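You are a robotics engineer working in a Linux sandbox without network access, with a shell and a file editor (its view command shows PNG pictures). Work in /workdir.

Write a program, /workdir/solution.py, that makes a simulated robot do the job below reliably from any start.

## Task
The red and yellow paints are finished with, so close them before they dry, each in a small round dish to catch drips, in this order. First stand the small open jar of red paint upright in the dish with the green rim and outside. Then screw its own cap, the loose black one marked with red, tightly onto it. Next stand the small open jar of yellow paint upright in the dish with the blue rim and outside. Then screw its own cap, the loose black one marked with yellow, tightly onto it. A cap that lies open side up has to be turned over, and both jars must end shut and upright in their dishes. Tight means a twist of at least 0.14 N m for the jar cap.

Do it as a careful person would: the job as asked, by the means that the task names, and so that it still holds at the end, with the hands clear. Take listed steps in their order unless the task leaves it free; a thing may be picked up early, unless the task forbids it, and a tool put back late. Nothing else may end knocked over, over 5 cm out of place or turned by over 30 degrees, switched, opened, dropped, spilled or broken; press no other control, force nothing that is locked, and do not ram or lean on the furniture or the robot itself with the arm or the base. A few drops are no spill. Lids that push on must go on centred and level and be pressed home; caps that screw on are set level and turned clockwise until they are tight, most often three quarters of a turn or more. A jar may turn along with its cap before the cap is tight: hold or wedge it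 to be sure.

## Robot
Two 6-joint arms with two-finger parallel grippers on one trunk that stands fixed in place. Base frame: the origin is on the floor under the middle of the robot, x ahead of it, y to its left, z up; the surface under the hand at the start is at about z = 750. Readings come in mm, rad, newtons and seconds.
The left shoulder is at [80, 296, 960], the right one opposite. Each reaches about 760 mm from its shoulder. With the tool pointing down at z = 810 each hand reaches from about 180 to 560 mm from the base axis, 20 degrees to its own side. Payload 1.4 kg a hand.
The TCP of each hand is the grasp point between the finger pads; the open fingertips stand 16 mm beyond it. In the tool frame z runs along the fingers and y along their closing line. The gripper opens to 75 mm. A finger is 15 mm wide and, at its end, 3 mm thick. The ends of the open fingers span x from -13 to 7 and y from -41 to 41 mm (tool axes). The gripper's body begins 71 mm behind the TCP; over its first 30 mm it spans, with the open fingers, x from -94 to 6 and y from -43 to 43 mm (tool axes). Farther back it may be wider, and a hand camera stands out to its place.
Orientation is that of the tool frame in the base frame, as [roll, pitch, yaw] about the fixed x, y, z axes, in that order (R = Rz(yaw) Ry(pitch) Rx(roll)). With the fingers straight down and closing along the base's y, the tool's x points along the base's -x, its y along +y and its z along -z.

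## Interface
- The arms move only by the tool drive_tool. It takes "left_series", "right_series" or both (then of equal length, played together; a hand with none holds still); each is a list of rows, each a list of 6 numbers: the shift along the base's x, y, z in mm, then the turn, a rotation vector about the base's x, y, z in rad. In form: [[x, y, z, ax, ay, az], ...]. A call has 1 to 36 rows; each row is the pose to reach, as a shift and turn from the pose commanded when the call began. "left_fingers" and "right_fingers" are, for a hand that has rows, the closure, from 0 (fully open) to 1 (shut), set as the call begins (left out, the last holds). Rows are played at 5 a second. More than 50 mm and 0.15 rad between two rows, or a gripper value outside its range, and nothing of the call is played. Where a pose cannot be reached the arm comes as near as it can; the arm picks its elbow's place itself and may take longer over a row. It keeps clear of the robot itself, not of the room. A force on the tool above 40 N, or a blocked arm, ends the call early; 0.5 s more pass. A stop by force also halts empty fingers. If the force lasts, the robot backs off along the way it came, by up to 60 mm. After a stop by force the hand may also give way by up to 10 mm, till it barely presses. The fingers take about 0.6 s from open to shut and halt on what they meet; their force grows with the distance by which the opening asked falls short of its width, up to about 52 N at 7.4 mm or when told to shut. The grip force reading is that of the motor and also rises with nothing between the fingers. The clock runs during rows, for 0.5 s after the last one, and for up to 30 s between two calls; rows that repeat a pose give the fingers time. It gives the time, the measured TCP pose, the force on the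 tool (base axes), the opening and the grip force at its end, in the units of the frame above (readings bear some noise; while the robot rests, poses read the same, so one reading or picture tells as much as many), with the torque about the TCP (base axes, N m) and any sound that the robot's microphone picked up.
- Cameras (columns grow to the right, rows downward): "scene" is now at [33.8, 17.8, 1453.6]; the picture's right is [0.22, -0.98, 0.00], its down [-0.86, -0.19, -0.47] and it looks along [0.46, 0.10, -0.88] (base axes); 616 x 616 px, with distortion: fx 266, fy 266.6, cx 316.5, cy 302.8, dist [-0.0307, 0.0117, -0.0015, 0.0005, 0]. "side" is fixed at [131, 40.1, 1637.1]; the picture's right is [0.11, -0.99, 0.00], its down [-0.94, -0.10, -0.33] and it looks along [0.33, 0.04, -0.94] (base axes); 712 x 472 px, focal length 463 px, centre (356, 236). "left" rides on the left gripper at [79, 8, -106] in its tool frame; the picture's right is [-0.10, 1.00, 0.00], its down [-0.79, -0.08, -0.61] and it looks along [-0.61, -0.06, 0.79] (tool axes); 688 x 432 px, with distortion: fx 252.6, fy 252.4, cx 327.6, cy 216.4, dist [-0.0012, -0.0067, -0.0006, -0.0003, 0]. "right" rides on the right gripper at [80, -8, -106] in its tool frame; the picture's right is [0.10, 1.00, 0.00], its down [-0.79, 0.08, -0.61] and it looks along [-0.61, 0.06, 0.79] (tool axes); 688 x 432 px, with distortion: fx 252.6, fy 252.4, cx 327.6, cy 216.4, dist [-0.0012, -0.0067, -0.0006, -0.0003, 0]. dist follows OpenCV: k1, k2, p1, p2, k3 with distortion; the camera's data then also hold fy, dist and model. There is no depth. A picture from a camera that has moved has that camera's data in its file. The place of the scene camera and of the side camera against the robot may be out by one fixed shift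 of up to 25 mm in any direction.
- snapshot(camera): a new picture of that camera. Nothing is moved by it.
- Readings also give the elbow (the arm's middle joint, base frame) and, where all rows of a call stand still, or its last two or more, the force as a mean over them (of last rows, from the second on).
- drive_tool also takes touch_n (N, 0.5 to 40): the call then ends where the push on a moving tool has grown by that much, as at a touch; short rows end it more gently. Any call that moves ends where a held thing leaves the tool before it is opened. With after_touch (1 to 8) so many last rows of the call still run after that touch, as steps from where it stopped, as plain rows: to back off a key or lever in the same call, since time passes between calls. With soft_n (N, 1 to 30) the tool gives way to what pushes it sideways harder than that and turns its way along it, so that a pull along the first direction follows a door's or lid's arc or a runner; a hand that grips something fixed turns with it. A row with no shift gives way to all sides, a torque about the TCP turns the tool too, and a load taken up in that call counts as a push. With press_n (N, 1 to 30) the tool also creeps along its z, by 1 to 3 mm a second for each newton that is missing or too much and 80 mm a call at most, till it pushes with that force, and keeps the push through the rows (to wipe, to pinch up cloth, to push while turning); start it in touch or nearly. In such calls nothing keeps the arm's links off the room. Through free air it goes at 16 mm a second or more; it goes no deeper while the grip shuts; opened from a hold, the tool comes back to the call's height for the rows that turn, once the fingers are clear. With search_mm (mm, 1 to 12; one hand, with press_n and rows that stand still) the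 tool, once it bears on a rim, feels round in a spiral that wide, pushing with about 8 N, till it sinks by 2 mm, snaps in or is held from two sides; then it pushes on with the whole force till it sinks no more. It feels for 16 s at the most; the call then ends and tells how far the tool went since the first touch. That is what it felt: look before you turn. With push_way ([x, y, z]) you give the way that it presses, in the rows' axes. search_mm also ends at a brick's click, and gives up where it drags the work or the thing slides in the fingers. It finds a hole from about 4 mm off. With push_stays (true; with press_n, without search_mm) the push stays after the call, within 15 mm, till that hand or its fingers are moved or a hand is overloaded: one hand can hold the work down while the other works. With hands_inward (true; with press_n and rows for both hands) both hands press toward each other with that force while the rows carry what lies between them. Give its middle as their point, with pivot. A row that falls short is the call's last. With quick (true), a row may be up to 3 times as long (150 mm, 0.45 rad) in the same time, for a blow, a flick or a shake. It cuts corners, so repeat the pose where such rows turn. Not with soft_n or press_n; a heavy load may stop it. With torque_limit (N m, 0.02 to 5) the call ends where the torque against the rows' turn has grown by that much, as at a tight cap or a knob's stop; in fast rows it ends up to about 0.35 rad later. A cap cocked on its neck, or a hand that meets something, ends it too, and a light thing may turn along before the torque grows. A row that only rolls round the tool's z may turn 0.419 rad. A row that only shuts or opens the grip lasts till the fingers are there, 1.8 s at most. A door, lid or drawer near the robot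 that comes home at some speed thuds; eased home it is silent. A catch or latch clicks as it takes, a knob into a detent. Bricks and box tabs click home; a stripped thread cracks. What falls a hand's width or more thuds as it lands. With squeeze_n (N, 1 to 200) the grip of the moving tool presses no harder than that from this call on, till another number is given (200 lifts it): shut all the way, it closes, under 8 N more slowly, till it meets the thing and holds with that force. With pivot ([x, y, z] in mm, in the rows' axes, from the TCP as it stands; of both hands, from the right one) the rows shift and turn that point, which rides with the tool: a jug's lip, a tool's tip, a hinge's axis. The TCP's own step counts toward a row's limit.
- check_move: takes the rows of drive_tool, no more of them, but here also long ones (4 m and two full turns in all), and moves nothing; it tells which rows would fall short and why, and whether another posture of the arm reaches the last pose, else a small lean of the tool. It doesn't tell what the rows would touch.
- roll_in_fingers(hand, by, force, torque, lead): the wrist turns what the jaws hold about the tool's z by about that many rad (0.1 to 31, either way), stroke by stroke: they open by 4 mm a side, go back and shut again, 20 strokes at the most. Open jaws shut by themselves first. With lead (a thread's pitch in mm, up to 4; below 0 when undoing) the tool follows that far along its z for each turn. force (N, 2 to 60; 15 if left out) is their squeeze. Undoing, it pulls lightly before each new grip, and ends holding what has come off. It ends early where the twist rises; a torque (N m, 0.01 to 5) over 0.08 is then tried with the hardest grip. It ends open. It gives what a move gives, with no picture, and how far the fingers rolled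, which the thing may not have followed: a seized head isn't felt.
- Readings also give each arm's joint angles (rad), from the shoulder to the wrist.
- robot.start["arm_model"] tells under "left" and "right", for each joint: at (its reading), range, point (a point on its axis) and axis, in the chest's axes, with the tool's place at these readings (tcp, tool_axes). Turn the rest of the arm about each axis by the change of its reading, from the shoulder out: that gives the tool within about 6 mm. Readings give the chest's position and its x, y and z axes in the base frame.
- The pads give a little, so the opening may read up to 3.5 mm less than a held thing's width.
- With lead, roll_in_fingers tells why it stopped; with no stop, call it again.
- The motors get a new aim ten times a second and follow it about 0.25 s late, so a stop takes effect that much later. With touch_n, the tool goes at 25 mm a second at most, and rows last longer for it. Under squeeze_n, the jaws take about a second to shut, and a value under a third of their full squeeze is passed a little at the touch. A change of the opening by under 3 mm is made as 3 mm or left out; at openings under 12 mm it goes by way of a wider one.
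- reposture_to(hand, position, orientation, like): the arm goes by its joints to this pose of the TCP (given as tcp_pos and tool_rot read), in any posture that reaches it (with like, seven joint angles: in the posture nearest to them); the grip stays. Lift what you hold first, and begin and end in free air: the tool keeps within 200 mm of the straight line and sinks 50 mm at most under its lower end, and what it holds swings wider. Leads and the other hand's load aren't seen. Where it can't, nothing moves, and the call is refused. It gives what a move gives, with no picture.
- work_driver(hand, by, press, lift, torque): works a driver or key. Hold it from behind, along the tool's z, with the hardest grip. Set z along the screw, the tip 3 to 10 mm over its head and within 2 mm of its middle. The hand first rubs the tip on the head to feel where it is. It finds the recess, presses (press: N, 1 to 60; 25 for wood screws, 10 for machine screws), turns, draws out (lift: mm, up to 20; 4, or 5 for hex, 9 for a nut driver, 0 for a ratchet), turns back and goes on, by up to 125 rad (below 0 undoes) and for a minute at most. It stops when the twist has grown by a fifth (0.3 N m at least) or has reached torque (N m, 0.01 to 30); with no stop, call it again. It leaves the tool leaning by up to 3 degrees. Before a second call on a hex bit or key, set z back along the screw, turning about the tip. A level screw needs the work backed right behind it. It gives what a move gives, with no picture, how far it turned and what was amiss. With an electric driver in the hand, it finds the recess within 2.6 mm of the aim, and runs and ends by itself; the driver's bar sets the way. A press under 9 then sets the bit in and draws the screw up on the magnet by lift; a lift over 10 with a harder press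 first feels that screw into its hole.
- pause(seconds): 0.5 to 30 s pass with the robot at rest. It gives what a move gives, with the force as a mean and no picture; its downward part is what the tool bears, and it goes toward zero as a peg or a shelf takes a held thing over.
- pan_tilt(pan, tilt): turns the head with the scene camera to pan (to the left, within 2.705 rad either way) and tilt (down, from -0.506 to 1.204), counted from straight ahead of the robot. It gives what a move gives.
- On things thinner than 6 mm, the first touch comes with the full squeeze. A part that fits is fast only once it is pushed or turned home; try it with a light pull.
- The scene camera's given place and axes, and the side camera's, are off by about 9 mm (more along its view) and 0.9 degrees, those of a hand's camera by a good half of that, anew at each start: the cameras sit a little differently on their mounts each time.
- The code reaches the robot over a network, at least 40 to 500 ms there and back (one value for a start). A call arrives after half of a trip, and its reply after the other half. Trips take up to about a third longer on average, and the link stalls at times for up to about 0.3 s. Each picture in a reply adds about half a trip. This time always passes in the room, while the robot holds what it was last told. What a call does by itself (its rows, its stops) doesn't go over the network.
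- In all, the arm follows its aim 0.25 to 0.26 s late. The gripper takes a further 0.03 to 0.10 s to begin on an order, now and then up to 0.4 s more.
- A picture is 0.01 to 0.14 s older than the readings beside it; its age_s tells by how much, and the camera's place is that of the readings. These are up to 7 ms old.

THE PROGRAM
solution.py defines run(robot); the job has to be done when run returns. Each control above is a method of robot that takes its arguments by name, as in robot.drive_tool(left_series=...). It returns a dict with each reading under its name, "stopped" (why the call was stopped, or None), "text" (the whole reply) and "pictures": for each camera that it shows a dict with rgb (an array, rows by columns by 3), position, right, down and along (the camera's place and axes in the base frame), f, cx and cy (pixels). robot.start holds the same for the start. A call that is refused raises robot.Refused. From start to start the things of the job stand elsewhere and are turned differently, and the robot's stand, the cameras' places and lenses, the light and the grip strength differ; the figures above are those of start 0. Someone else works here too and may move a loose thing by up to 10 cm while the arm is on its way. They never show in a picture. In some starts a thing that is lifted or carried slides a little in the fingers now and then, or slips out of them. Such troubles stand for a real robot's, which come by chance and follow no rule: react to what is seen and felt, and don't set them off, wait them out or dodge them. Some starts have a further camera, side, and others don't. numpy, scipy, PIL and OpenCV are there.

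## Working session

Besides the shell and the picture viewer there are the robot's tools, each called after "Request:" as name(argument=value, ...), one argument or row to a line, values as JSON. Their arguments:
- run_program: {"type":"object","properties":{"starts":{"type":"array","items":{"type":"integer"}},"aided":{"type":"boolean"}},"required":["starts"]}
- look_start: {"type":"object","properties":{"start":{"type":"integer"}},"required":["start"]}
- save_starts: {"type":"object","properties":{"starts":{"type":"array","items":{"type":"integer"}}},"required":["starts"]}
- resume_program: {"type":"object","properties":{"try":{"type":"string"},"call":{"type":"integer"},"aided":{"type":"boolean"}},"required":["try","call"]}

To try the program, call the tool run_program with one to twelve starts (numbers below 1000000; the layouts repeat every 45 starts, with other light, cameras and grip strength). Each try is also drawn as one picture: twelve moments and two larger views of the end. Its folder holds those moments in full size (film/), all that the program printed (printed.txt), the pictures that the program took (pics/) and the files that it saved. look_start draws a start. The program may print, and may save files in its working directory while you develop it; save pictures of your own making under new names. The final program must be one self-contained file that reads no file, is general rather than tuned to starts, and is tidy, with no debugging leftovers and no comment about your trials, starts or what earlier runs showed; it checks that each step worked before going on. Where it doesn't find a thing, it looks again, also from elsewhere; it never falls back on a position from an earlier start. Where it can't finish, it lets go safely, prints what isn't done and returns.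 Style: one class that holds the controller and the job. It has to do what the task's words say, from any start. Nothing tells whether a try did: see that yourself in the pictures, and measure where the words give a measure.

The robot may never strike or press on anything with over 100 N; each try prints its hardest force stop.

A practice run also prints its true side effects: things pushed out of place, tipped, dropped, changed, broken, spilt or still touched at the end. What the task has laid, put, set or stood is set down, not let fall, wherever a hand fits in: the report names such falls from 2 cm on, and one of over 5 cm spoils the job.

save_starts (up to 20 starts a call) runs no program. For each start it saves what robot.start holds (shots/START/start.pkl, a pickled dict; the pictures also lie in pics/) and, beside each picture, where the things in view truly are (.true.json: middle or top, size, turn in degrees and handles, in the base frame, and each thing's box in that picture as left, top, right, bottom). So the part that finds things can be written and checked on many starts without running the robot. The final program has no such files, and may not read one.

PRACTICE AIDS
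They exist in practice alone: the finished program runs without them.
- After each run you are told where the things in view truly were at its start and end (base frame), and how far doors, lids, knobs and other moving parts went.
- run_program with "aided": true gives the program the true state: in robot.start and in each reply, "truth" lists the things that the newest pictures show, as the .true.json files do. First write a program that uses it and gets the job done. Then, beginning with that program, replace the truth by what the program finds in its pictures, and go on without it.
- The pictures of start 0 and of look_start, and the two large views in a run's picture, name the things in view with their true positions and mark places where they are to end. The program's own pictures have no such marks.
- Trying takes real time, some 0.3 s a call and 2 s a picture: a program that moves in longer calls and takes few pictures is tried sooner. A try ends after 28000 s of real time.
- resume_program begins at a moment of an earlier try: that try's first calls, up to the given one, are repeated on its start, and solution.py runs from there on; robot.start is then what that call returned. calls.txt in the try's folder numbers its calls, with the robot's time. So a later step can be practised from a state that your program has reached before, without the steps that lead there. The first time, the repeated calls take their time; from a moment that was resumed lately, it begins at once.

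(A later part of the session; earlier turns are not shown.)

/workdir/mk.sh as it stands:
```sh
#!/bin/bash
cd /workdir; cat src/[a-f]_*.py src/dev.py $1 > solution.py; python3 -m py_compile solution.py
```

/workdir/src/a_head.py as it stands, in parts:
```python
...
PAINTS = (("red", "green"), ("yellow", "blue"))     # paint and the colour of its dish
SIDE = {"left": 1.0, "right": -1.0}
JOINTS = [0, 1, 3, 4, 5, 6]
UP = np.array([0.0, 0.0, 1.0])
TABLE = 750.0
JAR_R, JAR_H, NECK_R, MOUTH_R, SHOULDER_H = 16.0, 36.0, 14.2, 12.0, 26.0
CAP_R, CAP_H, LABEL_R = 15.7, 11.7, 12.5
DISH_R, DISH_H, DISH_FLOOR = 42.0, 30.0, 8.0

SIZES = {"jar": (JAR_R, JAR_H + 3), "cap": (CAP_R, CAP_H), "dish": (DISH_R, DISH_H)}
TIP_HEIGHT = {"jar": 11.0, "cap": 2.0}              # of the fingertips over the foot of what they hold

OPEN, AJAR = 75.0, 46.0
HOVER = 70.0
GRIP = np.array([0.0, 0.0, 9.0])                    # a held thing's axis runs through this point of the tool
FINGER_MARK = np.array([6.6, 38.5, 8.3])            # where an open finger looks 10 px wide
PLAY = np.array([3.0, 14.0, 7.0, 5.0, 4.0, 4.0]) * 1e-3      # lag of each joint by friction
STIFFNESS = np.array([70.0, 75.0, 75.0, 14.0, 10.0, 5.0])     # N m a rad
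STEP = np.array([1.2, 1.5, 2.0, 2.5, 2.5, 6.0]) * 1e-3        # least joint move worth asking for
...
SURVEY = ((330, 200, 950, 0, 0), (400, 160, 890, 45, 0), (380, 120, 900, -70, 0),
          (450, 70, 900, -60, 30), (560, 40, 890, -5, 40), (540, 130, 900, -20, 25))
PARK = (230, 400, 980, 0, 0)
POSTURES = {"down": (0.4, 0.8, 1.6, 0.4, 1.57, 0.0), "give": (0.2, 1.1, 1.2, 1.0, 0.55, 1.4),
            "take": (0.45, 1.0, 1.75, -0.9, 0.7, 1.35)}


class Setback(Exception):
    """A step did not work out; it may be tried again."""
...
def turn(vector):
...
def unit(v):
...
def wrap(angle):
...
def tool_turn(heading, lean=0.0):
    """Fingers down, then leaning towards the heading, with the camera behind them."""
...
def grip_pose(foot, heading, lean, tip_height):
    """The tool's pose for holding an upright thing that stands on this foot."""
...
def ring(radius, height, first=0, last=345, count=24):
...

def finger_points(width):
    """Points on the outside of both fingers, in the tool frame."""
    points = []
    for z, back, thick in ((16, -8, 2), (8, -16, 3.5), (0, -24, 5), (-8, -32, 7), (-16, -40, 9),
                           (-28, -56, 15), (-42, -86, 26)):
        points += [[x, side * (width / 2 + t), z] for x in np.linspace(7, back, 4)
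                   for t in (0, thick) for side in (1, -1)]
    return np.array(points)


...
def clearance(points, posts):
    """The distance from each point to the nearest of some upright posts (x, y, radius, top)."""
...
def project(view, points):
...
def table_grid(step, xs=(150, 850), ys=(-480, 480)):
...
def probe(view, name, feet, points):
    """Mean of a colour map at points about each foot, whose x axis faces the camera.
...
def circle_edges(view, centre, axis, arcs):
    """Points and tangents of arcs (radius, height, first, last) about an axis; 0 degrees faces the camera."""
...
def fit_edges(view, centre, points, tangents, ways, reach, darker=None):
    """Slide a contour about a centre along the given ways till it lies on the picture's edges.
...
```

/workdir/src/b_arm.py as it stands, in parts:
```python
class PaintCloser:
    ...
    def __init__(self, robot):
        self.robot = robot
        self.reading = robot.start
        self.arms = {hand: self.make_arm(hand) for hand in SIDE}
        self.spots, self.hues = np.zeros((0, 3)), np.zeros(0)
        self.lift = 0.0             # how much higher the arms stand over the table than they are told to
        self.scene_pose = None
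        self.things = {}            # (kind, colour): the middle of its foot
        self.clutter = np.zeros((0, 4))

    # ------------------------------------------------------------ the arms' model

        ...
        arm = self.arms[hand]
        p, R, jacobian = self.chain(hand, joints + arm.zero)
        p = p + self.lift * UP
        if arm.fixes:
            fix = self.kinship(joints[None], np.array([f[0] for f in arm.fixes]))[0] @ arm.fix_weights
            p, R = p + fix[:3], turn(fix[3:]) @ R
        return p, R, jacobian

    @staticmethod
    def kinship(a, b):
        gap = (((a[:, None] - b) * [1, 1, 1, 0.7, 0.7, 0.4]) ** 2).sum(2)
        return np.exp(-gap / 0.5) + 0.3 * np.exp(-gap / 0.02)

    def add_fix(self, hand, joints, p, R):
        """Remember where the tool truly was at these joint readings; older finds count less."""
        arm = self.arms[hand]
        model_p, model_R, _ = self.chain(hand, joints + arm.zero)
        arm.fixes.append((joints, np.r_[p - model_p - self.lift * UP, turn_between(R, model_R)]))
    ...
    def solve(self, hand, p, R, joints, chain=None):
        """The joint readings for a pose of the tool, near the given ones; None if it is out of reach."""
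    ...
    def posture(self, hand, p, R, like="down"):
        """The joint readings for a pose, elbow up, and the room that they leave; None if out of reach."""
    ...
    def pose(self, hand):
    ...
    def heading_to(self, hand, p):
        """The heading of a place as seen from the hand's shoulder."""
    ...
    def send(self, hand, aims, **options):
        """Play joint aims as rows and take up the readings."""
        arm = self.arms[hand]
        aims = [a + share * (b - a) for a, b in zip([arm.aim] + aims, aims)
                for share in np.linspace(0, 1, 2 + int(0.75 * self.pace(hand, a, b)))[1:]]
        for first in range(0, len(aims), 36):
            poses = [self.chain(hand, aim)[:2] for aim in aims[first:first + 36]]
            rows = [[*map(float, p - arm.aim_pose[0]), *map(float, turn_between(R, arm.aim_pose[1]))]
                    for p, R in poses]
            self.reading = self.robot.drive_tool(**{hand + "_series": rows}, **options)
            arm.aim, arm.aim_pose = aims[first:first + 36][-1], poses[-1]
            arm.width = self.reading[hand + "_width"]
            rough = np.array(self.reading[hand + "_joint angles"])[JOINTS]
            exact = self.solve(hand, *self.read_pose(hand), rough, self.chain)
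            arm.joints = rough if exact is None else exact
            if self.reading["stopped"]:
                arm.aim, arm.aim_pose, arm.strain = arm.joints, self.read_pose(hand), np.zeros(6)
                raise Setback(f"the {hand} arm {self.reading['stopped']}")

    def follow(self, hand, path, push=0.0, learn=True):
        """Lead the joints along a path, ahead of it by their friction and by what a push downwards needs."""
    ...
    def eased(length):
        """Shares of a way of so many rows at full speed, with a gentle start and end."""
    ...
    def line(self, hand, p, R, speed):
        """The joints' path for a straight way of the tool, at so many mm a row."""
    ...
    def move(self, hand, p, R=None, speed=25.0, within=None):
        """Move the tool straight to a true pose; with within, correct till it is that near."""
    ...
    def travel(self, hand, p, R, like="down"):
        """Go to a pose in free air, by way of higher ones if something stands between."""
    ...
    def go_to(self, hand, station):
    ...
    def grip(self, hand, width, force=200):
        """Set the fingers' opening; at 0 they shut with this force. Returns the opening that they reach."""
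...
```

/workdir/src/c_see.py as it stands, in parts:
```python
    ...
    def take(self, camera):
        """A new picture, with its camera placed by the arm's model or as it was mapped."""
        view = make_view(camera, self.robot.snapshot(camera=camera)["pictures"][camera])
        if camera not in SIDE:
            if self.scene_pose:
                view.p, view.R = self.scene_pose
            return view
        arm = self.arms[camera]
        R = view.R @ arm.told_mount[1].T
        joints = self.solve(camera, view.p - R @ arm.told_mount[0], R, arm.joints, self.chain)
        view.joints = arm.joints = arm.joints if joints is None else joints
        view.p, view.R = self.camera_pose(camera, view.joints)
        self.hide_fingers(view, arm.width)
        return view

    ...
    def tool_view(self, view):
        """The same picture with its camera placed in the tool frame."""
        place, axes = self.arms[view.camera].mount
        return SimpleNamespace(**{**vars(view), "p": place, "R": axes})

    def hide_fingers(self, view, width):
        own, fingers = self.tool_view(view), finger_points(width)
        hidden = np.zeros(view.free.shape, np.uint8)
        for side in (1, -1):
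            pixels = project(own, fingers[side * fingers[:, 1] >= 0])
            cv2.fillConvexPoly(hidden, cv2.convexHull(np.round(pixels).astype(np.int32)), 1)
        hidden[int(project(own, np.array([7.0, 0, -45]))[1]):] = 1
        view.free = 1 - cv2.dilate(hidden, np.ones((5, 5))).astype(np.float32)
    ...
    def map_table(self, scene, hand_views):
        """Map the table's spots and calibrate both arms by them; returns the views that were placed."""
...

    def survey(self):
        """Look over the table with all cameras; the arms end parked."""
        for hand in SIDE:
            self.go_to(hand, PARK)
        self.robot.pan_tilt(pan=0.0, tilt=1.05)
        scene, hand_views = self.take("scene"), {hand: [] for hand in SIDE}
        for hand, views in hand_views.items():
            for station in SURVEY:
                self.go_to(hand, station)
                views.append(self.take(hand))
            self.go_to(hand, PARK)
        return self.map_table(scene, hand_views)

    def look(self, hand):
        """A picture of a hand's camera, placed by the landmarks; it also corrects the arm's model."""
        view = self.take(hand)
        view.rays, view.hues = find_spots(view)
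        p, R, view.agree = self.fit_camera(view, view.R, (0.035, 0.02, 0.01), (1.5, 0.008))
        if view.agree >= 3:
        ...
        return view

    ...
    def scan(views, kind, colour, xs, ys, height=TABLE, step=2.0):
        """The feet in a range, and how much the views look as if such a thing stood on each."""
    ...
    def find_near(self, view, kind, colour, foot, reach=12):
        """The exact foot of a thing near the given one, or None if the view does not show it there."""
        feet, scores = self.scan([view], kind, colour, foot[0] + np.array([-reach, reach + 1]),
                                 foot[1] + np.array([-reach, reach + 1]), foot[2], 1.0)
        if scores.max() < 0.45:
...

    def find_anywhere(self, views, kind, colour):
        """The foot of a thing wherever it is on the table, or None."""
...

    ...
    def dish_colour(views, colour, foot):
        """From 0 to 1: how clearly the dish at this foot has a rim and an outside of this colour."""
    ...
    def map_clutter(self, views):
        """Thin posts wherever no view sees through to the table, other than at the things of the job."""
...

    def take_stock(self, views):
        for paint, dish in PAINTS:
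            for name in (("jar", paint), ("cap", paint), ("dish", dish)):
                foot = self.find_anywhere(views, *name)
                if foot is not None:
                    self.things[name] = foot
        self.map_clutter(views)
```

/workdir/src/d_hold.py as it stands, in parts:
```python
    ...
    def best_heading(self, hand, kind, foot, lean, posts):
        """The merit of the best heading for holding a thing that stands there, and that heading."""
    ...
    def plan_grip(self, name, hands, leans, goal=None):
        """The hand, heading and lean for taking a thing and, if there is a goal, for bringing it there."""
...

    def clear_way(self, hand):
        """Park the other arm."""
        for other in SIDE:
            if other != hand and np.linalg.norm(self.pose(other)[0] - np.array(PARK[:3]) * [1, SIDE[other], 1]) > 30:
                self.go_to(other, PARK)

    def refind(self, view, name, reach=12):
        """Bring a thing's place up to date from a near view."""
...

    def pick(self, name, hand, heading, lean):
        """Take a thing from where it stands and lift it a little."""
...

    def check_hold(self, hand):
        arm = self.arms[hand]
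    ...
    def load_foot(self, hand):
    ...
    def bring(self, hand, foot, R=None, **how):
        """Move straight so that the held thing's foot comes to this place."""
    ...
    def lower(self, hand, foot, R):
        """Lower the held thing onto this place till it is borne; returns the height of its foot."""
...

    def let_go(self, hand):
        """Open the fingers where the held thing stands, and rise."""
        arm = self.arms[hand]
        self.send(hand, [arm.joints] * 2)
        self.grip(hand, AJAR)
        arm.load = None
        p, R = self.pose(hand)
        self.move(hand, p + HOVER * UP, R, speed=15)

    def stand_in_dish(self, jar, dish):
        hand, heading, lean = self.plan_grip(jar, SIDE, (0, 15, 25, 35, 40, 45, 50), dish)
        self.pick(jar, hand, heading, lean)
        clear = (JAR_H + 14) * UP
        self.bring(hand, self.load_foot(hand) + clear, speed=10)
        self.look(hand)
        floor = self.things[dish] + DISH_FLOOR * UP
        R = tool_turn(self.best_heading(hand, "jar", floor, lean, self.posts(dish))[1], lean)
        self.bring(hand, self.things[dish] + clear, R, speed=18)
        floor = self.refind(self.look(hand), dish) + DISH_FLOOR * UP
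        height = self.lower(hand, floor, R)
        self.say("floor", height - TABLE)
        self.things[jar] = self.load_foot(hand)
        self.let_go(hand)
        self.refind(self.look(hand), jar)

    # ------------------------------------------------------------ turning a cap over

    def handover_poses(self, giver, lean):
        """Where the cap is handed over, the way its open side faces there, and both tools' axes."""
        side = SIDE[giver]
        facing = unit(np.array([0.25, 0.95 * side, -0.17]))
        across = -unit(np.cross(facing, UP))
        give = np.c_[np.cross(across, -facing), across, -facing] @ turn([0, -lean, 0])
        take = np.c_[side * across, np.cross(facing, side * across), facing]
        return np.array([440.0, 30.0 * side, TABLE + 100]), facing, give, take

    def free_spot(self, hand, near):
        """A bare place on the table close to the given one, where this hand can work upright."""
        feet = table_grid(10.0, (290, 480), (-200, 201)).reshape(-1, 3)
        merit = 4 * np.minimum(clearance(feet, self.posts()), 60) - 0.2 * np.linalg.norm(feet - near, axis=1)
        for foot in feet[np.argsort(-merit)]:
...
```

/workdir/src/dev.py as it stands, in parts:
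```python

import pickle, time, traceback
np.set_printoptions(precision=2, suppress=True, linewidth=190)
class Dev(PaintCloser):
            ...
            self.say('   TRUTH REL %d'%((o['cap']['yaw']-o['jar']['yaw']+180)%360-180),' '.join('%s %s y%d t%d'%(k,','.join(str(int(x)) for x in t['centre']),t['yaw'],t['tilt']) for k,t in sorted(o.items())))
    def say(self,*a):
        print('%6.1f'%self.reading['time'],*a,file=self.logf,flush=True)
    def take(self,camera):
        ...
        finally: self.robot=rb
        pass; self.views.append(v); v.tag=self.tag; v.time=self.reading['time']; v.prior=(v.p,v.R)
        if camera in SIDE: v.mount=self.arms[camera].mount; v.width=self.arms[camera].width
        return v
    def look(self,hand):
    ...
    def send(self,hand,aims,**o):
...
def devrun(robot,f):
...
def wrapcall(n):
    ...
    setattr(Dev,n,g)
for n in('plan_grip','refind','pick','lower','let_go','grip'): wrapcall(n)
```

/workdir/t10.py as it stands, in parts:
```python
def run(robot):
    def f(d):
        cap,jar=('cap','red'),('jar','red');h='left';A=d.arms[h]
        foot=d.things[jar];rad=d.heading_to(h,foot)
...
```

```bash
cd /workdir; cp -r src src_old; python3 - <<'E'
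import re
def sub(f,a,b,n=1):
    s=open(f).read();assert a in s,(f,a);open(f,'w').write(s.replace(a,b,n))
A='src/a_head.py'
sub(A,"CAP_R, CAP_H, LABEL_R = 15.7, 11.7, 12.5\n","CAP_R, CAP_H, LABEL_R = 15.7, 11.7, 11.45\nCAP_LOOSE, CAP_HOME = 29.7, 27.0                    # of the cap's rim over the jar's foot\n")
sub(A,"np.array([70.0, 75.0, 75.0, 14.0, 10.0, 5.0])     #","np.array([70.0, 65.0, 68.0, 9.5, 9.5, 9.0])       #")
sub(A,"OPEN, AJAR = 75.0, 46.0\n","OPEN, AJAR = 75.0, 46.0\nLIGHT_PUSH, HARD_PUSH = 5.0, 32.0                   # N on the cap, which keep the jar from turning along\n")
sub(A,"PARK = (230, 400, 980, 0, 0)\n","""PARK = (230, 400, 980, 0, 0)
# where the cap is tried on the neck, ahead of and beside the place that the camera gives
PECKS = ((0, 0), (0, 0), (1.2, 0), (-1.2, 0), (0, 1.2), (0, -1.2), (1.4, 1.4), (-1.4, -1.4), (1.4, -1.4),
         (-1.4, 1.4), (2.6, 0), (-2.6, 0))
""")
open(A,'a').write('''

def shows_label(view, foot):
    """Whether the cap on this foot has its closed side up: else its far inner wall shows where the label would be."""
    far = np.vstack([ring(radius, CAP_H, 140, 220, 9) for radius in (7.5, 8.5, 9.5)])
    return probe(view, "black", foot[None], far)[0] < 0.4


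def bareness(views, feet):
    """From 0 to 1: how much of the table about each foot looks like bare wood."""
    disc = np.vstack([ring(6, 0, 0, 300, 6), ring(13, 0, 0, 330, 12), ring(20, 0)])
    shares = np.array([probe(view, "wood", feet, disc) for view in views])
    return np.nansum(shares, axis=0) / np.maximum(np.isfinite(shares).sum(0), 1)
''')
B='src/b_arm.py'
sub(B,"        self.clutter = np.zeros((0, 4))\n","        self.clutter = np.zeros((0, 4))\n        self.bare = np.zeros((0, 3))\n")
sub(B,"            arm.width = self.reading[hand + \"_width\"]\n","            for name, each in self.arms.items():\n                each.width = self.reading[name + \"_width\"]\n")
C='src/c_see.py'
sub(C,'''        return SimpleNamespace(**{**vars(view), "p": place, "R": axes})

    def hide_fingers(self, view, width):
        own, fingers = self.tool_view(view), finger_points(width)
        hidden = np.zeros(view.free.shape, np.uint8)
        for side in (1, -1):
            pixels = project(own, fingers[side * fingers[:, 1] >= 0])
            cv2.fillConvexPoly(hidden, cv2.convexHull(np.round(pixels).astype(np.int32)), 1)
''','''        return SimpleNamespace(**{**vars(view), "p": place, "R": axes, "free": np.ones_like(view.free)})

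    def hide_hand(self, view, width):
        """Mask the fingers and what they hold."""
        own, fingers, load = self.tool_view(view), finger_points(width), self.arms[view.camera].load
        parts = [fingers[side * fingers[:, 1] >= 0] for side in (1, -1)]
        if load:
            radius, height = SIZES[load.name[0]]
            parts.append(load.foot + circle_edges(own, load.foot, load.axis,
                                                  [(radius, 0, 0, 354), (radius, height, 0, 354)])[0])
        hidden = np.zeros(view.free.shape, np.uint8)
        for part in parts:
            cv2.fillConvexPoly(hidden, cv2.convexHull(np.round(project(own, part)).astype(np.int32)), 1)
''')
s=open(C).read().replace('hide_fingers','hide_hand')
i=s.index('    def survey(self):');j=s.index('    def look(self, hand):')
s=s[:i]+'''    def survey(self, shift):
        """Look over the table with all cameras, from stations shifted by so much; the arms end parked."""
        for hand in SIDE:
            self.go_to(hand, PARK)
            self.grip(hand, OPEN)
        self.robot.pan_tilt(pan=0.0, tilt=1.05)
        scene, hand_views = self.take("scene"), {hand: [] for hand in SIDE}
        for hand, views in hand_views.items():
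            for station in SURVEY:
                self.go_to(hand, station + shift)
                views.append(self.look(hand) if self.scene_pose else self.take(hand))
            self.go_to(hand, PARK)
        if self.scene_pose:
            return [scene] + hand_views["left"] + hand_views["right"]
        return self.map_table(scene, hand_views)

'''+s[j:]
i=s.index('    def find_anywhere(');j=s.index('    @staticmethod\n    def dish_colour')
s=s[:i]+'''    def find_within(self, views, kind, colour, xs=(190, 780), ys=(-360, 360), height=TABLE):
        """The foot of a thing wherever it is in a range, or None."""
        feet, scores = self.scan(views, kind, colour, xs, ys, height, 4.0 if kind == "dish" else 3.0)
        found = []
        while scores.max() > 0.3 and len(found) < 4:
            foot = feet[scores.argmax()]
            scores[np.linalg.norm(feet - foot, axis=1) < (60 if kind == "dish" else 20)] = 0
            near, close = self.scan(views, kind, colour, *square(foot, 5), height, 1.0)
            foot, score = near[close > 0.97 * close.max()].mean(0), close.max()
            if kind == "dish":
                score *= self.dish_colour(views, colour, foot)
            found.append((score, foot))
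        score, foot = max(found, key=lambda item: item[0], default=(0, None))
        return foot if score > 0.35 else None

'''+s[j:]
s=s.replace('''self.scan([view], kind, colour, foot[0] + np.array([-reach, reach + 1]),
                                 foot[1] + np.array([-reach, reach + 1]), foot[2], 1.0)''','self.scan([view], kind, colour, *square(foot, reach), foot[2], 1.0)')
i=s.index('    def take_stock(')
s=s[:i]+'''    def take_stock(self, views):
        """Find the things of the job afresh, however far it has got, and all else that is in the way."""
        self.things = {}
        for paint, colour in PAINTS:
            dish, jar, cap = self.find_within(views, "dish", colour), None, None
            if dish is not None:
                inside = square(dish, 20)
                cap = self.find_within(views, "cap", paint, *inside, TABLE + DISH_FLOOR + CAP_HOME + 1)
                jar = (self.find_within(views, "jar", paint, *inside, TABLE + DISH_FLOOR) if cap is None
                       else cap - (CAP_HOME + 1) * UP)
            for name, foot in ((("dish", colour), dish), (("jar", paint), jar), (("cap", paint), cap)):
                if foot is None and name[0] != "dish":
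                    foot = self.find_within(views, *name)
                if foot is not None:
                    self.things[name] = foot
        self.map_clutter(views)
        feet = table_grid(10.0, (260, 520), (-240, 241)).reshape(-1, 3)
        self.bare = feet[bareness(views, feet) > 0.7]
'''
open(C,'w').write(s)
sub(A,'def finger_points(','''def square(middle, half):
    return middle[0] + np.array([-half, half + 1]), middle[1] + np.array([-half, half + 1])


def finger_points(''')

D='src/d_hold.py'
s=open(D).read()
i=s.index('    def pick(');j=s.index('    def check_hold')
s=s[:i]+'''    def hover(self, name, hand, heading, lean):
        """Bring the open hand over a thing and find that exactly; returns the view."""
        self.clear_way(hand)
        p, R = grip_pose(self.things[name], heading, lean, TIP_HEIGHT[name[0]])
        self.travel(hand, p + HOVER * UP, R)
        self.grip(hand, AJAR)
        view = self.look(hand)
        self.refind(view, name)
        return view

    def pick(self, name, hand, heading, lean):
        """From over a thing, go down and grip it."""
        tip = TIP_HEIGHT[name[0]]
        p, R = grip_pose(self.things[name], heading, lean, tip)
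        self.move(hand, p + (SIZES[name[0]][1] - tip + 14) * UP, R, speed=12, within=2.0)
        foot = self.refind(self.look(hand), name)
        self.move(hand, *grip_pose(foot, heading, lean, tip), speed=12, within=1.5)
        self.seize(hand, name, foot, UP, lean)
        del self.things[name]

    def seize(self, hand, name, foot, axis, lean):
        """Shut the fingers on a thing with this foot and axis; they centre it between them."""
        width = self.grip(hand, 0)
        if not 26 < width < 34.5:
            raise Setback(f"the fingers shut to {width} mm on the {name[1]} {name[0]}")
        p, R = self.pose(hand)
        self.arms[hand].load = SimpleNamespace(name=name, foot=(foot - p) @ R * [1, 0, 1],
                                               axis=unit(axis @ R * [1, 0, 1]), lean=lean, width=width)

'''+s[j:]
i=s.index('    def let_go(')
s=s[:i]+'''    def let_go(self, hand):
        """Open the fingers and draw them back: upwards near the table, else along their length."""
        arm = self.arms[hand]
        self.send(hand, [arm.joints] * 2)
        self.grip(hand, AJAR)
        arm.load = None
        p, R = self.pose(hand)
        self.move(hand, p + HOVER * (UP if p[2] < TABLE + 75 else -R[:, 2]), R, speed=15)

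    def stand(self, hand, foot, R):
        """Stand the held thing on this place, let go and see that it is there; returns the view."""
        name = self.arms[hand].load.name
        self.lower(hand, foot, R)
        self.things[name] = np.r_[self.load_foot(hand)[:2], foot[2]]
        self.let_go(hand)
        view = self.look(hand)
        self.refind(view, name)
        return view

    def raise_load(self, hand):
        """Lift the held thing straight up till it clears all on the table."""
        foot = self.load_foot(hand)
        if foot[2] < TABLE + CARRY - 5:
            self.bring(hand, np.r_[foot[:2], TABLE + CARRY], speed=10)

    def set_down(self, hand):
        """Stand the held thing on bare table, where both hands can get at it; returns a view of it."""
        load = self.arms[hand].load
        self.raise_load(hand)
        self.clear_way(hand)
        reach = np.array([np.linalg.norm((self.bare - arm.points[0])[:, :2], axis=1) for arm in self.arms.values()])
        merit = (4 * np.minimum(clearance(self.bare, self.posts()), 60) - 2 * np.maximum(reach - 440, 0).sum(0)
                 - 0.2 * np.linalg.norm(self.bare - self.load_foot(hand), axis=1))
        for _ in range(8 if len(merit) else 0):
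            spot = self.bare[merit.argmax()]
            merit[np.linalg.norm(self.bare - spot, axis=1) < 35] = -np.inf
            room, heading = self.best_heading(hand, load.name[0], spot, load.lean, self.posts())
            if room < 0:
                continue
            R = tool_turn(heading, load.lean)
            if load.name[0] == "cap":
                self.travel(hand, spot + HOVER * UP - R @ load.foot, R)
            self.bring(hand, spot + HOVER * UP, R, speed=18)
            if bareness([self.look(hand)], spot[None])[0] > 0.5:
                return self.stand(hand, spot, R)
        raise Setback(f"there is no bare place for the {load.name[1]} {load.name[0]}")

    def stands_in(self, jar, dish):
        return np.linalg.norm(self.things[jar] - self.things[dish] - DISH_FLOOR * UP) < 22

    def stand_in_dish(self, jar, dish):
        hand, heading, lean = self.plan_grip(jar, SIDE, (0, 15, 25, 35, 40, 45, 50), dish)
        self.hover(jar, hand, heading, lean)
        self.pick(jar, hand, heading, lean)
        self.raise_load(hand)
        floor = self.things[dish] + DISH_FLOOR * UP
        R = tool_turn(self.best_heading(hand, "jar", floor, lean, self.posts(dish))[1], lean)
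        self.bring(hand, self.things[dish] + HOVER * UP, R, speed=18)
        floor = self.refind(self.look(hand), dish) + DISH_FLOOR * UP
        self.refind(self.stand(hand, floor, R), dish)
        if not self.stands_in(jar, dish):
            raise Setback(f"the {jar[1]} jar does not stand in its dish")

    # ------------------------------------------------------------ turning a cap over

    def hand_over(self, giver):
        """Pass the held cap to the other hand, which takes it from its closed side; returns that hand."""
        taker, side, load = "left" if giver == "right" else "right", SIDE[giver], self.arms[giver].load
        place = np.array([440.0, 30.0 * side, TABLE + 100])
        facing = unit(np.array([0.25, 0.95 * side, -0.17]))
        across = -unit(np.cross(facing, UP))
        give = np.c_[np.cross(across, -facing), across, -facing] @ turn([0, -load.lean, 0])
        take = np.c_[side * across, np.cross(facing, side * across), facing]
        self.raise_load(giver)
        self.travel(giver, place - give @ load.foot, give, "give")
        self.bring(giver, place, give, within=2.0)
        self.look(giver)
        self.grip(taker, AJAR + 6)
        self.travel(taker, place - 70 * facing, take, "take")
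        for gap in (45, 25, 6):
            self.move(taker, self.load_foot(giver) - gap * facing, take, speed=10, within=2.0)
            self.look(taker)
        self.check_hold(giver)
        self.seize(taker, load.name, self.load_foot(giver) + CAP_H * facing, -facing, 0.0)
        self.let_go(giver)
        self.check_hold(taker)
        return taker

    def ready_cap(self, cap, user, user_lean):
        """See to it that a cap lies closed side up where this hand can take it with this lean."""
        hand, heading, lean = self.plan_grip(cap, SIDE, (30, 35, 40, 45))
        closed_side_up = shows_label(self.hover(cap, hand, heading, lean), self.things[cap])
        if closed_side_up and self.best_heading(user, "cap", self.things[cap], user_lean, self.posts(cap))[0] > 0:
            return
        self.pick(cap, hand, heading, lean)
        view = self.set_down(hand if closed_side_up else self.hand_over(hand))
        if not shows_label(view, self.things[cap]):
            raise Setback(f"the {cap[1]} cap lies open side up")
'''
open(D,'w').write(s)
sub(A,"HOVER = 70.0\n","HOVER, CARRY = 70.0, 55.0\n")
E
cat > src/e_screw.py <<'E'

    # ------------------------------------------------------------ screwing a cap on

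    def plan_screwing(self, jar, dish):
        """The hand and lean for screwing on a jar's cap, and the headings at which a stroke begins and ends."""
        foot, posts, plans = self.things[jar] + CAP_HOME * UP, self.posts(jar, dish, ("cap", jar[1])), []
        for lean in np.radians((0, 10, 20, 30)):
            for hand in SIDE:
                first = None
                for heading in self.heading_to(hand, foot) + np.radians(np.arange(80, -81, -10)):
                    p, R = grip_pose(foot, heading, lean, TIP_HEIGHT["cap"])
                    joints, spare = self.posture(hand, p, R)
                    if spare < 0.15 or self.room(hand, p, R, AJAR, posts) < 3:
                        first = None
                    elif first is not None:
                        plans.append((first - heading - 3.5 * lean - 0.001 * np.linalg.norm(p - self.arms[hand].points[0]),
                                      hand, lean, first, heading))
                    elif self.solve(hand, p + (HOVER + 5) * UP, R, joints) is not None:
                        first = heading
        plans = [plan for plan in plans if plan[3] - plan[4] > 0.8]
        if not plans:
            raise Setback(f"no hand can turn a cap on the {jar[1]} jar")
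        return SimpleNamespace(**dict(zip(("hand", "lean", "first", "last"), max(plans)[1:])))

    def sight_cap(self, view):
        """Bring the held cap's place in the fingers up to date by its label; returns how far it has shifted."""
        own, load = self.tool_view(view), self.arms[view.camera].load
        top = load.foot + CAP_H * load.axis
        ways = [[0, 1, 0], np.cross([0, 1, 0], load.axis)]
        seen = fit_edges(own, top, *circle_edges(own, top, load.axis, [(LABEL_R, 0, 0, 354)]), ways, 4, -1)[0]
        load.foot = seen - CAP_H * load.axis
        return np.linalg.norm(seen - top)

    def put_on(self, cap, jar, plan):
        """Take the cap and lower it onto the jar's neck, trying small offsets till it sinks over it."""
        hand = plan.hand
        heading = self.plan_grip(cap, [hand], [np.degrees(plan.lean)])[1]
        self.hover(cap, hand, heading, plan.lean)
        self.pick(cap, hand, heading, plan.lean)
        self.sight_cap(self.take(hand))
        self.raise_load(hand)
        self.bring(hand, self.load_foot(hand) + 25 * UP, speed=15)
        R, load = tool_turn(plan.first, plan.lean), self.arms[hand].load
        for ahead, beside in PECKS:
            self.bring(hand, self.things[jar] + (JAR_H + 55) * UP, R, speed=18, within=1.5)
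            view = self.look(hand)
            if self.sight_cap(view) > 1.0:
                raise Setback(f"the {cap[1]} cap has slid in the fingers")
            rim = self.refind(view, jar) + JAR_H * UP + turn(plan.first * UP) @ [ahead, beside, 0]
            self.bring(hand, rim + 3 * UP, R, speed=8, within=0.6)
            self.note("above", rim)
            for depth, least, most in ((6, 3, 9), (11, 3.5, 9)):
                self.follow(hand, self.line(hand, rim - depth * UP - R @ load.foot, R, 3), learn=False)
                self.note("down", rim)
                if not least < rim[2] - self.load_foot(hand)[2] < most:
                    break
            else:
                return
            self.bring(hand, self.load_foot(hand) + 15 * UP, R, speed=6)
        raise Setback(f"the {cap[1]} cap does not go onto its jar")

    def orbit(self, plan, start, end, speed):
        """The joints' path for turning the hand about the cap's upright axis, from one heading to another."""
        arm, foot, path = self.arms[plan.hand], self.load_foot(plan.hand), []
        joints = arm.joints
        for share in self.eased(abs(end - start) * 300 / speed):
            R = tool_turn(start + share * (end - start), plan.lean)
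            joints = self.solve(plan.hand, foot - R @ arm.load.foot, R, joints)
            if joints is None:
                raise Setback(f"the {plan.hand} arm cannot reach round the cap")
            path.append(joints)
        return path

    def heading(self, hand):
        across = self.pose(hand)[1][:, 1]
        return np.arctan2(-across[0], across[1])

    def regrip(self, plan, heading, rim_height):
        """Open the fingers, turn back round the cap, whose rim is at this height, and grip it anew."""
        hand, arm = plan.hand, self.arms[plan.hand]
        self.follow(hand, [arm.joints] * 2, learn=False)
        self.grip(hand, AJAR)
        self.follow(hand, self.orbit(plan, heading + wrap(self.heading(hand) - heading), heading, 25))
        p, R = self.pose(hand)
        arm.load.foot = (np.r_[self.load_foot(hand)[:2], rim_height] - p) @ R
        self.sight_cap(self.take(hand))
        foot = self.load_foot(hand)
        self.move(hand, *grip_pose(foot, heading, plan.lean, TIP_HEIGHT["cap"] + 1), speed=10, within=1.0)
        self.seize(hand, arm.load.name, foot, UP, plan.lean)

    def stroke(self, plan, start, end, force):
        """Press on the held cap with this force and turn it clockwise."""
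        hand, arm = plan.hand, self.arms[plan.hand]
        self.sight_cap(self.take(hand))
        self.note("before")
        path, still, push = self.orbit(plan, start, end, 25), [arm.joints] * 2, force
        if force > LIGHT_PUSH:
            rest = self.reading[hand + "_contact_force"][2]
            self.follow(hand, still, push=0.75 * force, learn=False)
            self.note("press")
            push = np.clip(0.75 * force ** 2 / max(self.reading[hand + "_contact_force"][2], 1), 0.9 * force, 1.2 * force)
            self.follow(hand, still, push=push, learn=False)
            self.note("press %.1f" % push)
        self.follow(hand, path, push=push, learn=False)
        self.note("turned")
        self.follow(hand, path[-1:] * 2, learn=False)
        self.take(hand)
        self.note("after")

    def screw(self, cap, jar, plan):
        """Turn the cap, which the hand holds on the jar, till it is tight."""
        hand, floor = plan.hand, self.things[jar][2]
        try:
            turned = 0.0
            while turned < 9:
                if turned:
                    self.regrip(plan, plan.first, floor + max(CAP_HOME, CAP_LOOSE - 0.45 * turned))
                self.stroke(plan, plan.first, plan.last, LIGHT_PUSH)
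                turned += plan.first - plan.last
            middle = (plan.first + plan.last) / 2
            for _ in range(2):
                self.regrip(plan, middle + 0.39, floor + CAP_HOME)
                self.stroke(plan, middle + 0.39, middle - 0.39, HARD_PUSH)
        finally:
            self.things[cap] = np.r_[self.load_foot(hand)[:2], floor + CAP_HOME]
            self.things[jar] = self.things[cap] - CAP_HOME * UP
            self.let_go(hand)
        self.refind(self.look(hand), cap)
E
cat > src/f_job.py <<'E'

    # ------------------------------------------------------------ the job

    def close_paint(self, paint, colour):
        """Carry one paint from wherever it has got to, to standing tightly shut in its dish."""
        jar, cap, dish = ("jar", paint), ("cap", paint), ("dish", colour)
        for name in (jar, cap, dish):
            if name not in self.things:
                raise Setback(f"the {name[1]} {name[0]} is nowhere to be seen")
        if not self.stands_in(jar, dish):
            self.stand_in_dish(jar, dish)
        plan = self.plan_screwing(jar, dish)
        if self.things[cap][2] > TABLE + CAP_HOME:
            self.hover(cap, plan.hand, plan.first, plan.lean)
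            self.pick(cap, plan.hand, plan.first, plan.lean)
        else:
            self.ready_cap(cap, plan.hand, plan.lean)
            self.put_on(cap, jar, plan)
        self.screw(cap, jar, plan)

    def free_hands(self):
        """Set down what the hands hold and draw them back from everything."""
        for arm in self.arms.values():
            if arm.load and arm.width < arm.load.width - 6:
                arm.load = None
        for hand in sorted(SIDE, key=lambda hand: bool(self.arms[hand].load)):
            if self.arms[hand].load:
                self.set_down(hand)
            elif not self.parked(hand):
                self.let_go(hand)

    def work(self):
        waiting, lost = list(PAINTS), True
        for attempt in range(TRIES):
            try:
                if attempt:
                    self.free_hands()
                self.take_stock(self.survey(np.array([-12, 15, 10, 10, 0]) * ((attempt + 1) % 3 - 1)))
                while waiting:
                    self.close_paint(*waiting[0])
                    print(f"The {waiting.pop(0)[0]} paint is shut and stands in its dish.")
                break
            except (Setback, self.robot.Refused) as setback:
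                print(f"Setback: {setback}.")
                self.note("SETBACK " + str(setback))
        for hand in SIDE:
            self.go_to(hand, PARK)
        for paint, colour in waiting:
            print(f"Not done: the {paint} paint is not tightly shut in the {colour} dish.")
E
python3 - <<'E'
def sub(f,a,b,n=1):
    s=open(f).read();assert a in s,(f,a);open(f,'w').write(s.replace(a,b,n))
sub('/workdir/src/d_hold.py','''    def clear_way(self, hand):
        """Park the other arm."""
        for other in SIDE:
            if other != hand and np.linalg.norm(self.pose(other)[0] - np.array(PARK[:3]) * [1, SIDE[other], 1]) > 30:
''','''    def parked(self, hand):
        return np.linalg.norm(self.pose(hand)[0] - np.array(PARK[:3]) * [1, SIDE[hand], 1]) < 30

    def clear_way(self, hand):
        """Park the other arm."""
        for other in SIDE:
            if other != hand and not self.parked(other):
''')
sub('/workdir/src/a_head.py','SIDE = {','TRIES = 4\nSIDE = {')
s=open('/workdir/src/dev.py').read()
s=s.replace("    def say(self,*a):",'''    def note(self,tag,ref=None):
        hs=[h for h in SIDE if self.arms[h].load]
        if not hs: return self.say(tag)
        h=hs[0];A=self.arms[h];r=self.reading;p,R=self.pose(h)
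        self.say(' ',tag,self.load_foot(h)-(TABLE*UP if ref is None else ref),'hd %.1f'%np.degrees(self.heading(h)),'tilt',np.degrees((R@A.load.axis)[:2]).round(1),'F',r[h+'_contact_force'],'roll %d'%((A.aim-A.strain-A.joints)[5]*1000),A.width,self.reltxt() if tag in('before','after') else '')
    def reltxt(self):
        v=self.views[-1];o={}
        if not self.arms[v.camera].load: return ''
        near=self.load_foot(v.camera)
        for t in v.truth or []:
            if t['centre'] is not None and np.linalg.norm(np.array(t['centre'])[:2]-near[:2])<35: o[t['name'][-3:]]=t
        if 'jar' in o and 'cap' in o:
            v.rel=o['cap']['yaw']-o['jar']['yaw']
            return 'v%d REL %d '%(len(self.views)-1,(v.rel+180)%360-180)+' '.join('%s %s y%d t%d'%(k[0],','.join(str(int(x)) for x in t['centre']),t['yaw'],t['tilt']) for k,t in sorted(o.items()))
        return ''
    def say(self,*a):''')
s=s.replace("pass; self.views.append(v);","v.truth=self.last.get('truth'); self.views.append(v);")
s=s.replace("v.width=self.arms[camera].width","v.width=self.arms[camera].width; v.load=copy.deepcopy(self.arms[camera].load)").replace("import pickle, time","import copy, pickle, time")
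s=s.replace("for n in('plan_grip','refind','pick','lower','let_go','grip'): wrapcall(n)","for n in('plan_grip','refind','pick','lower','set_down','hand_over','plan_screwing','sight_cap','find_within','put_on','screw','stand_in_dish'): wrapcall(n)")
s=s.replace("'->',r,","'->',r if not hasattr(r,'rgb') else '',")
open('/workdir/src/dev.py','w').write(s)
open('/workdir/main.py','w').write('def run(robot):\n    devrun(robot,lambda d:d.work())\n')
E
./mk.sh main.py
```

```text
(no output)
```

Request:
run_program(
  starts=[0,10,1,2],
  aided=true,
)

```text
start 0: the program did not end by itself; ended at 634 s after 271 calls; force stops 0; side effects: none; picture: runs/021_start0/film.png
truly, at the start (base frame, mm): 
truly, at the end (base frame, mm): 
Setback: the red cap has slid in the fingers.
Setback: the red cap has slid in the fingers.
Setback: the red cap has slid in the fingers.

start 10: the program ran to its end; ended at 777 s after 370 calls; force stops 0; side effects: jar red/cap is still touched; picture: runs/021_start10/film.png
truly, at the start (base frame, mm): 
truly, at the end (base frame, mm): paint jar middle [258.0, 142.0, 776.0], turned -32.0 degrees; mixing dish middle [260.0, 142.0, 765.0], turned -161.0 degrees; paint jar middle [603.0, -65.0, 768.0], turned -90.0 degrees; mixing dish middle [306.0, -138.0, 765.0], turned 44.0 degrees; jar cap middle [230.0, 398.0, 970.0], turned 150.0 degrees; number block middle [499.0, 404.0, 767.0], turned -95.0 degrees; number block middle [495.0, 342.0, 767.0], turned -78.0 degrees; number block middle [499.0, 280.0, 767.0], turned -93.0 degrees; letter block middle [560.0, 410.0, 767.0], turned -83.0 degrees; letter block middle [564.0, 348.0, 767.0], turned -99.0 degrees;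 letter block middle [560.0, 286.0, 767.0], turned -86.0 degrees; fine brush middle [551.0, -385.0, 759.0], turned 0.0 degrees; round brush middle [551.0, -363.0, 760.0], turned 0.0 degrees; thick brush middle [551.0, -407.0, 761.0], turned 0.0 degrees; crayon middle [530.0, 205.0, 754.0], turned 3.0 degrees; crayon middle [536.0, 181.0, 754.0], turned -4.0 degrees
Setback: the red cap has slid in the fingers.
Setback: the red cap has slid in the fingers.
Setback: the red cap does not go onto its jar.
Setback: the red cap has slid in the fingers.
Not done: the red paint is not tightly shut in the green dish.
Not done: the yellow paint is not tightly shut in the blue dish.

start 1: the program ran to its end; ended at 261 s after 103 calls; force stops 3, the hardest at 40 N; side effects: jar red/cap is still touched; picture: runs/021_start1/film.png
truly, at the start (base frame, mm): 
truly, at the end (base frame, mm): paint jar middle [411.0, 114.0, 776.0], turned -69.0 degrees; mixing dish middle [406.0, 112.0, 765.0], turned 51.0 degrees; paint jar middle [653.0, -65.0, 768.0], turned -90.0 degrees; mixing dish middle [331.0, -142.0, 765.0], turned -130.0 degrees; jar cap middle [252.0, -386.0, 976.0], turned 69.0 degrees; number block middle [549.0, 404.0, 767.0], turned -95.0 degrees; number block middle [545.0, 342.0, 767.0], turned -78.0 degrees; number block middle [549.0, 280.0, 767.0], turned -93.0 degrees; fine brush middle [601.0, -385.0, 759.0], turned 0.0 degrees; round brush middle [601.0, -363.0, 760.0], turned 0.0 degrees; thick brush middle [601.0, -407.0, 761.0], turned 0.0 degrees
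Setback: the green dish is not where it was.
Setback: the right arm stopped in row 6 (right hand): the force on the tool passed its limit at 40 N (the readings are from after the stop); the commanded pose is now the measured one.
Setback: the right arm stopped in row 5 (right hand): the force on the tool passed its limit at 40 N (the readings are from after the stop); the commanded pose is now the measured one.
Setback: the right arm stopped in row 6 (right hand): the force on the tool passed its limit at 40 N (the readings are from after the stop); the commanded pose is now the measured one.
Not done: the red paint is not tightly shut in the green dish.
Not done: the yellow paint is not tightly shut in the blue dish.

start 2: the program ran to its end; ended at 726 s after 265 calls; force stops 0; side effects: jar red/cap is still touched; picture: runs/021_start2/film.png
truly, at the start (base frame, mm): 
truly, at the end (base frame, mm): paint jar middle [391.0, 81.0, 776.0], turned -50.0 degrees; mixing dish middle [392.0, 81.0, 765.0], turned -169.0 degrees; paint jar middle [653.0, -65.0, 768.0], turned -90.0 degrees; mixing dish middle [297.0, -137.0, 765.0], turned 115.0 degrees; jar cap middle [226.0, 399.0, 967.0], turned 128.0 degrees; number block middle [549.0, 404.0, 767.0], turned -95.0 degrees; number block middle [545.0, 342.0, 767.0], turned -78.0 degrees; number block middle [549.0, 280.0, 767.0], turned -93.0 degrees; fine brush middle [601.0, -385.0, 759.0], turned 0.0 degrees; letter block middle [610.0, 410.0, 767.0], turned -83.0 degrees; round brush middle [601.0, -363.0, 760.0], turned 0.0 degrees; thick brush middle [601.0, -407.0, 761.0], turned 0.0 degrees; letter block middle [614.0, 348.0, 767.0], turned -99.0 degrees
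Setback: the red cap has slid in the fingers.
Setback: the red cap has slid in the fingers.
Setback: the red cap has slid in the fingers.
Setback: the red cap has slid in the fingers.
Not done: the red paint is not tightly shut in the green dish.
Not done: the yellow paint is not tightly shut in the blue dish.
```

```bash
cd /workdir; grep -v "look\|find_within" runs/021_start10/dev.txt | cut -c1-200 | head -60; ls runs/021_start0; tail -5 runs/021_start0/printed.txt
```

```text
  61.2 plan_grip [('jar', 'red'), (0, 15, 25, 35, 40, 45, 50), ('dish', 'green')] -> ['right', np.float64(0.11154437517491395), np.float64(0.6108652381980153)] cpu 4.2
  97.7 refind [('jar', 'red')] -> [547.91 -58.21 750.  ] cpu 0.1
 100.2 refind [('jar', 'red')] -> [547.81 -58.55 750.  ] cpu 0.0
 105.0 pick [('jar', 'red'), 'right', np.float64(0.11154437517491395), np.float64(0.6108652381980153)] -> None cpu 0.3
 113.0 refind [('dish', 'green')] -> [266.79 145.87 750.  ] cpu 0.0
 121.7 lower ['right', array([266.79, 145.87, 758.  ])] -> 759.311569374398 cpu 0.1
 126.4 refind [('jar', 'red')] -> [265.36 146.65 758.  ] cpu 0.1
 126.4 refind [('dish', 'green')] -> [266.53 145.83 750.  ] cpu 0.0
 126.4 stand_in_dish [('jar', 'red'), ('dish', 'green')] -> None cpu 5.9
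 126.4 plan_screwing [('jar', 'red'), ('dish', 'green')] -> namespace(hand='left', lean=np.float64(0.0), first=np.float64(0.7545221602324107), last=np.float64(-2.0380046429585166)) cpu 0.3
 126.4 plan_grip [('cap', 'red'), (30, 35, 40, 45)] -> ['right', np.float64(0.6655975220729807), np.float64(0.5235987755982988)] cpu 2.2
 133.9 refind [('cap', 'red')] -> [525.07  64.01 750.  ] cpu 0.0
 136.8 refind [('cap', 'red')] -> [525.17  64.14 750.  ] cpu 0.0
 141.3 pick [('cap', 'red'), 'right', np.float64(0.6655975220729807), np.float64(0.5235987755982988)] -> None cpu 0.4
 158.4 lower ['right', array([380.,   0., 750.])] -> 749.6024811490116 cpu 0.1
 163.1 refind [('cap', 'red')] -> [380.92   1.47 750.  ] cpu 0.0
 163.1 set_down ['right'] ->  cpu 1.1
 163.1 plan_grip [('cap', 'red')] -> ['left', np.float64(-0.7494317585922206), np.float64(0.0)] cpu 0.1
 175.6 refind [('cap', 'red')] -> [380.67   1.1  750.  ] cpu 0.0
 178.1 refind [('cap', 'red')] -> [380.63   0.93 750.  ] cpu 0.1
 184.9 pick [('cap', 'red'), 'left', np.float64(-0.7494317585922206), np.float64(0.0)] -> None cpu 0.3
 184.9 sight_cap [] -> 3.2542706982944396 cpu 0.0
 197.1 sight_cap [] -> 1.8446619684315544 cpu 0.0
 197.1   SETBACK the red cap has slid in the fingers [266.   148.07  98.5 ] hd 43.2 tilt [-0.3 -0.2] F [0.2, -0.4, 0.9] roll 5 31.1 
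 211.3 lower ['left', array([310.,  50., 750.])] -> 748.8825880612486 cpu 0.1
 216.0 refind [('cap', 'red')] -> [309.63  47.4  750.  ] cpu 0.0
 216.0 set_down ['left'] ->  cpu 1.0
 281.5 plan_screwing [('jar', 'red'), ('dish', 'green')] -> namespace(hand='left', lean=np.float64(0.0), first=np.float64(0.7555022535270839), last=np.float64(-2.037024549663843)) cpu 0.4
 281.5 plan_grip [('cap', 'red'), (30, 35, 40, 45)] -> ['right', np.float64(0.9479648336670798), np.float64(0.5235987755982988)] cpu 0.3
 308.7 refind [('cap', 'red')] -> [310.09  47.91 750.  ] cpu 0.0
 308.7 plan_grip [('cap', 'red')] -> ['left', np.float64(-0.7895790115458532), np.float64(0.0)] cpu 0.0
 320.6 refind [('cap', 'red')] -> [309.69  47.56 750.  ] cpu 0.0
 323.1 refind [('cap', 'red')] -> [309.83  47.21 750.  ] cpu 0.0
 327.6 pick [('cap', 'red'), 'left', np.float64(-0.7895790115458532), np.float64(0.0)] -> None cpu 0.3
 327.6 sight_cap [] -> 3.3814239275455806 cpu 0.0
 342.7 sight_cap [] -> 1.7579185924774152 cpu 0.0
 342.7   SETBACK the red cap has slid in the fingers [265.44 148.58  99.71] hd 43.5 tilt [-0.3  0.1] F [2.3, -1.9, -0.4] roll 6 31.0 
 356.3 lower ['left', array([270.,  40., 750.])] -> 750.3544715897444 cpu 0.0
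 361.4 refind [('cap', 'red')] -> [270.7   35.93 750.  ] cpu 0.0
 361.4 set_down ['left'] ->  cpu 0.8
 425.7 plan_screwing [('jar', 'red'), ('dish', 'green')] -> namespace(hand='left', lean=np.float64(0.0), first=np.float64(0.7560880500576771), last=np.float64(-2.03643875313325)) cpu 0.4
 425.7 plan_grip [('cap', 'red'), (30, 35, 40, 45)] -> ['right', np.float64(1.0117961063180632), np.float64(0.5235987755982988)] cpu 0.2
 450.1 refind [('cap', 'red')] -> [270.71  36.77 750.  ] cpu 0.0
 450.1 plan_grip [('cap', 'red')] -> ['left', np.float64(-0.8959511927816483), np.float64(0.0)] cpu 0.0
 461.8 refind [('cap', 'red')] -> [270.9   36.08 750.  ] cpu 0.0
 465.5 refind [('cap', 'red')] -> [271.23  35.79 750.  ] cpu 0.0
 470.0 pick [('cap', 'red'), 'left', np.float64(-0.8959511927816483), np.float64(0.0)] -> None cpu 0.3
 470.0 sight_cap [] -> 3.2018332422396885 cpu 0.0
 481.4 sight_cap [] -> 0.12499999999999967 cpu 0.0
 481.4 refind [('jar', 'red')] -> [265.22 146.86 758.  ] cpu 0.0
 484.5   above [0.19 0.56 2.81] hd 43.5 tilt [-0.   0.1] F [0.0, -0.6, 1.4] roll 2 31.0 
 486.5   down [ 0.34  0.2  -0.49] hd 43.5 tilt [0.1 0.3] F [-0.4, 0.4, 7.2] roll 4 31.0 
 491.4 sight_cap [] -> 0.09316949906249106 cpu 0.0
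 491.4 refind [('jar', 'red')] -> [265.6  146.47 758.  ] cpu 0.0
 500.5   above [ 0.36 -0.18  3.83] hd 43.2 tilt [0.3 0.3] F [0.2, 0.4, -2.3] roll 0 31.0 
 502.7   down [ 1.27 -0.65 -0.39] hd 43.2 tilt [-0.1  0.5] F [-1.1, 0.7, 8.4] roll 0 31.0 
 506.6 sight_cap [] -> 0.7288689868556626 cpu 0.0
 506.6 refind [('jar', 'red')] -> [265.57 146.5  758.  ] cpu 0.1
 511.7   above [-0.48 -0.21  3.31] hd 43.1 tilt [0.2 0.3] F [1.4, -0.3, -1.3] roll 3 31.0 
 513.8   down [-0.78 -0.63 -0.51] hd 43.2 tilt [0.4 0.3] F [0.0, 0.6, 7.5] roll 2 31.0 
calls.txt
dev.txt
film
film.png
pics
printed.txt
solution.py
Setback: the red cap has slid in the fingers.
Setback: the red cap has slid in the fingers.
Setback: the red cap has slid in the fingers.
```

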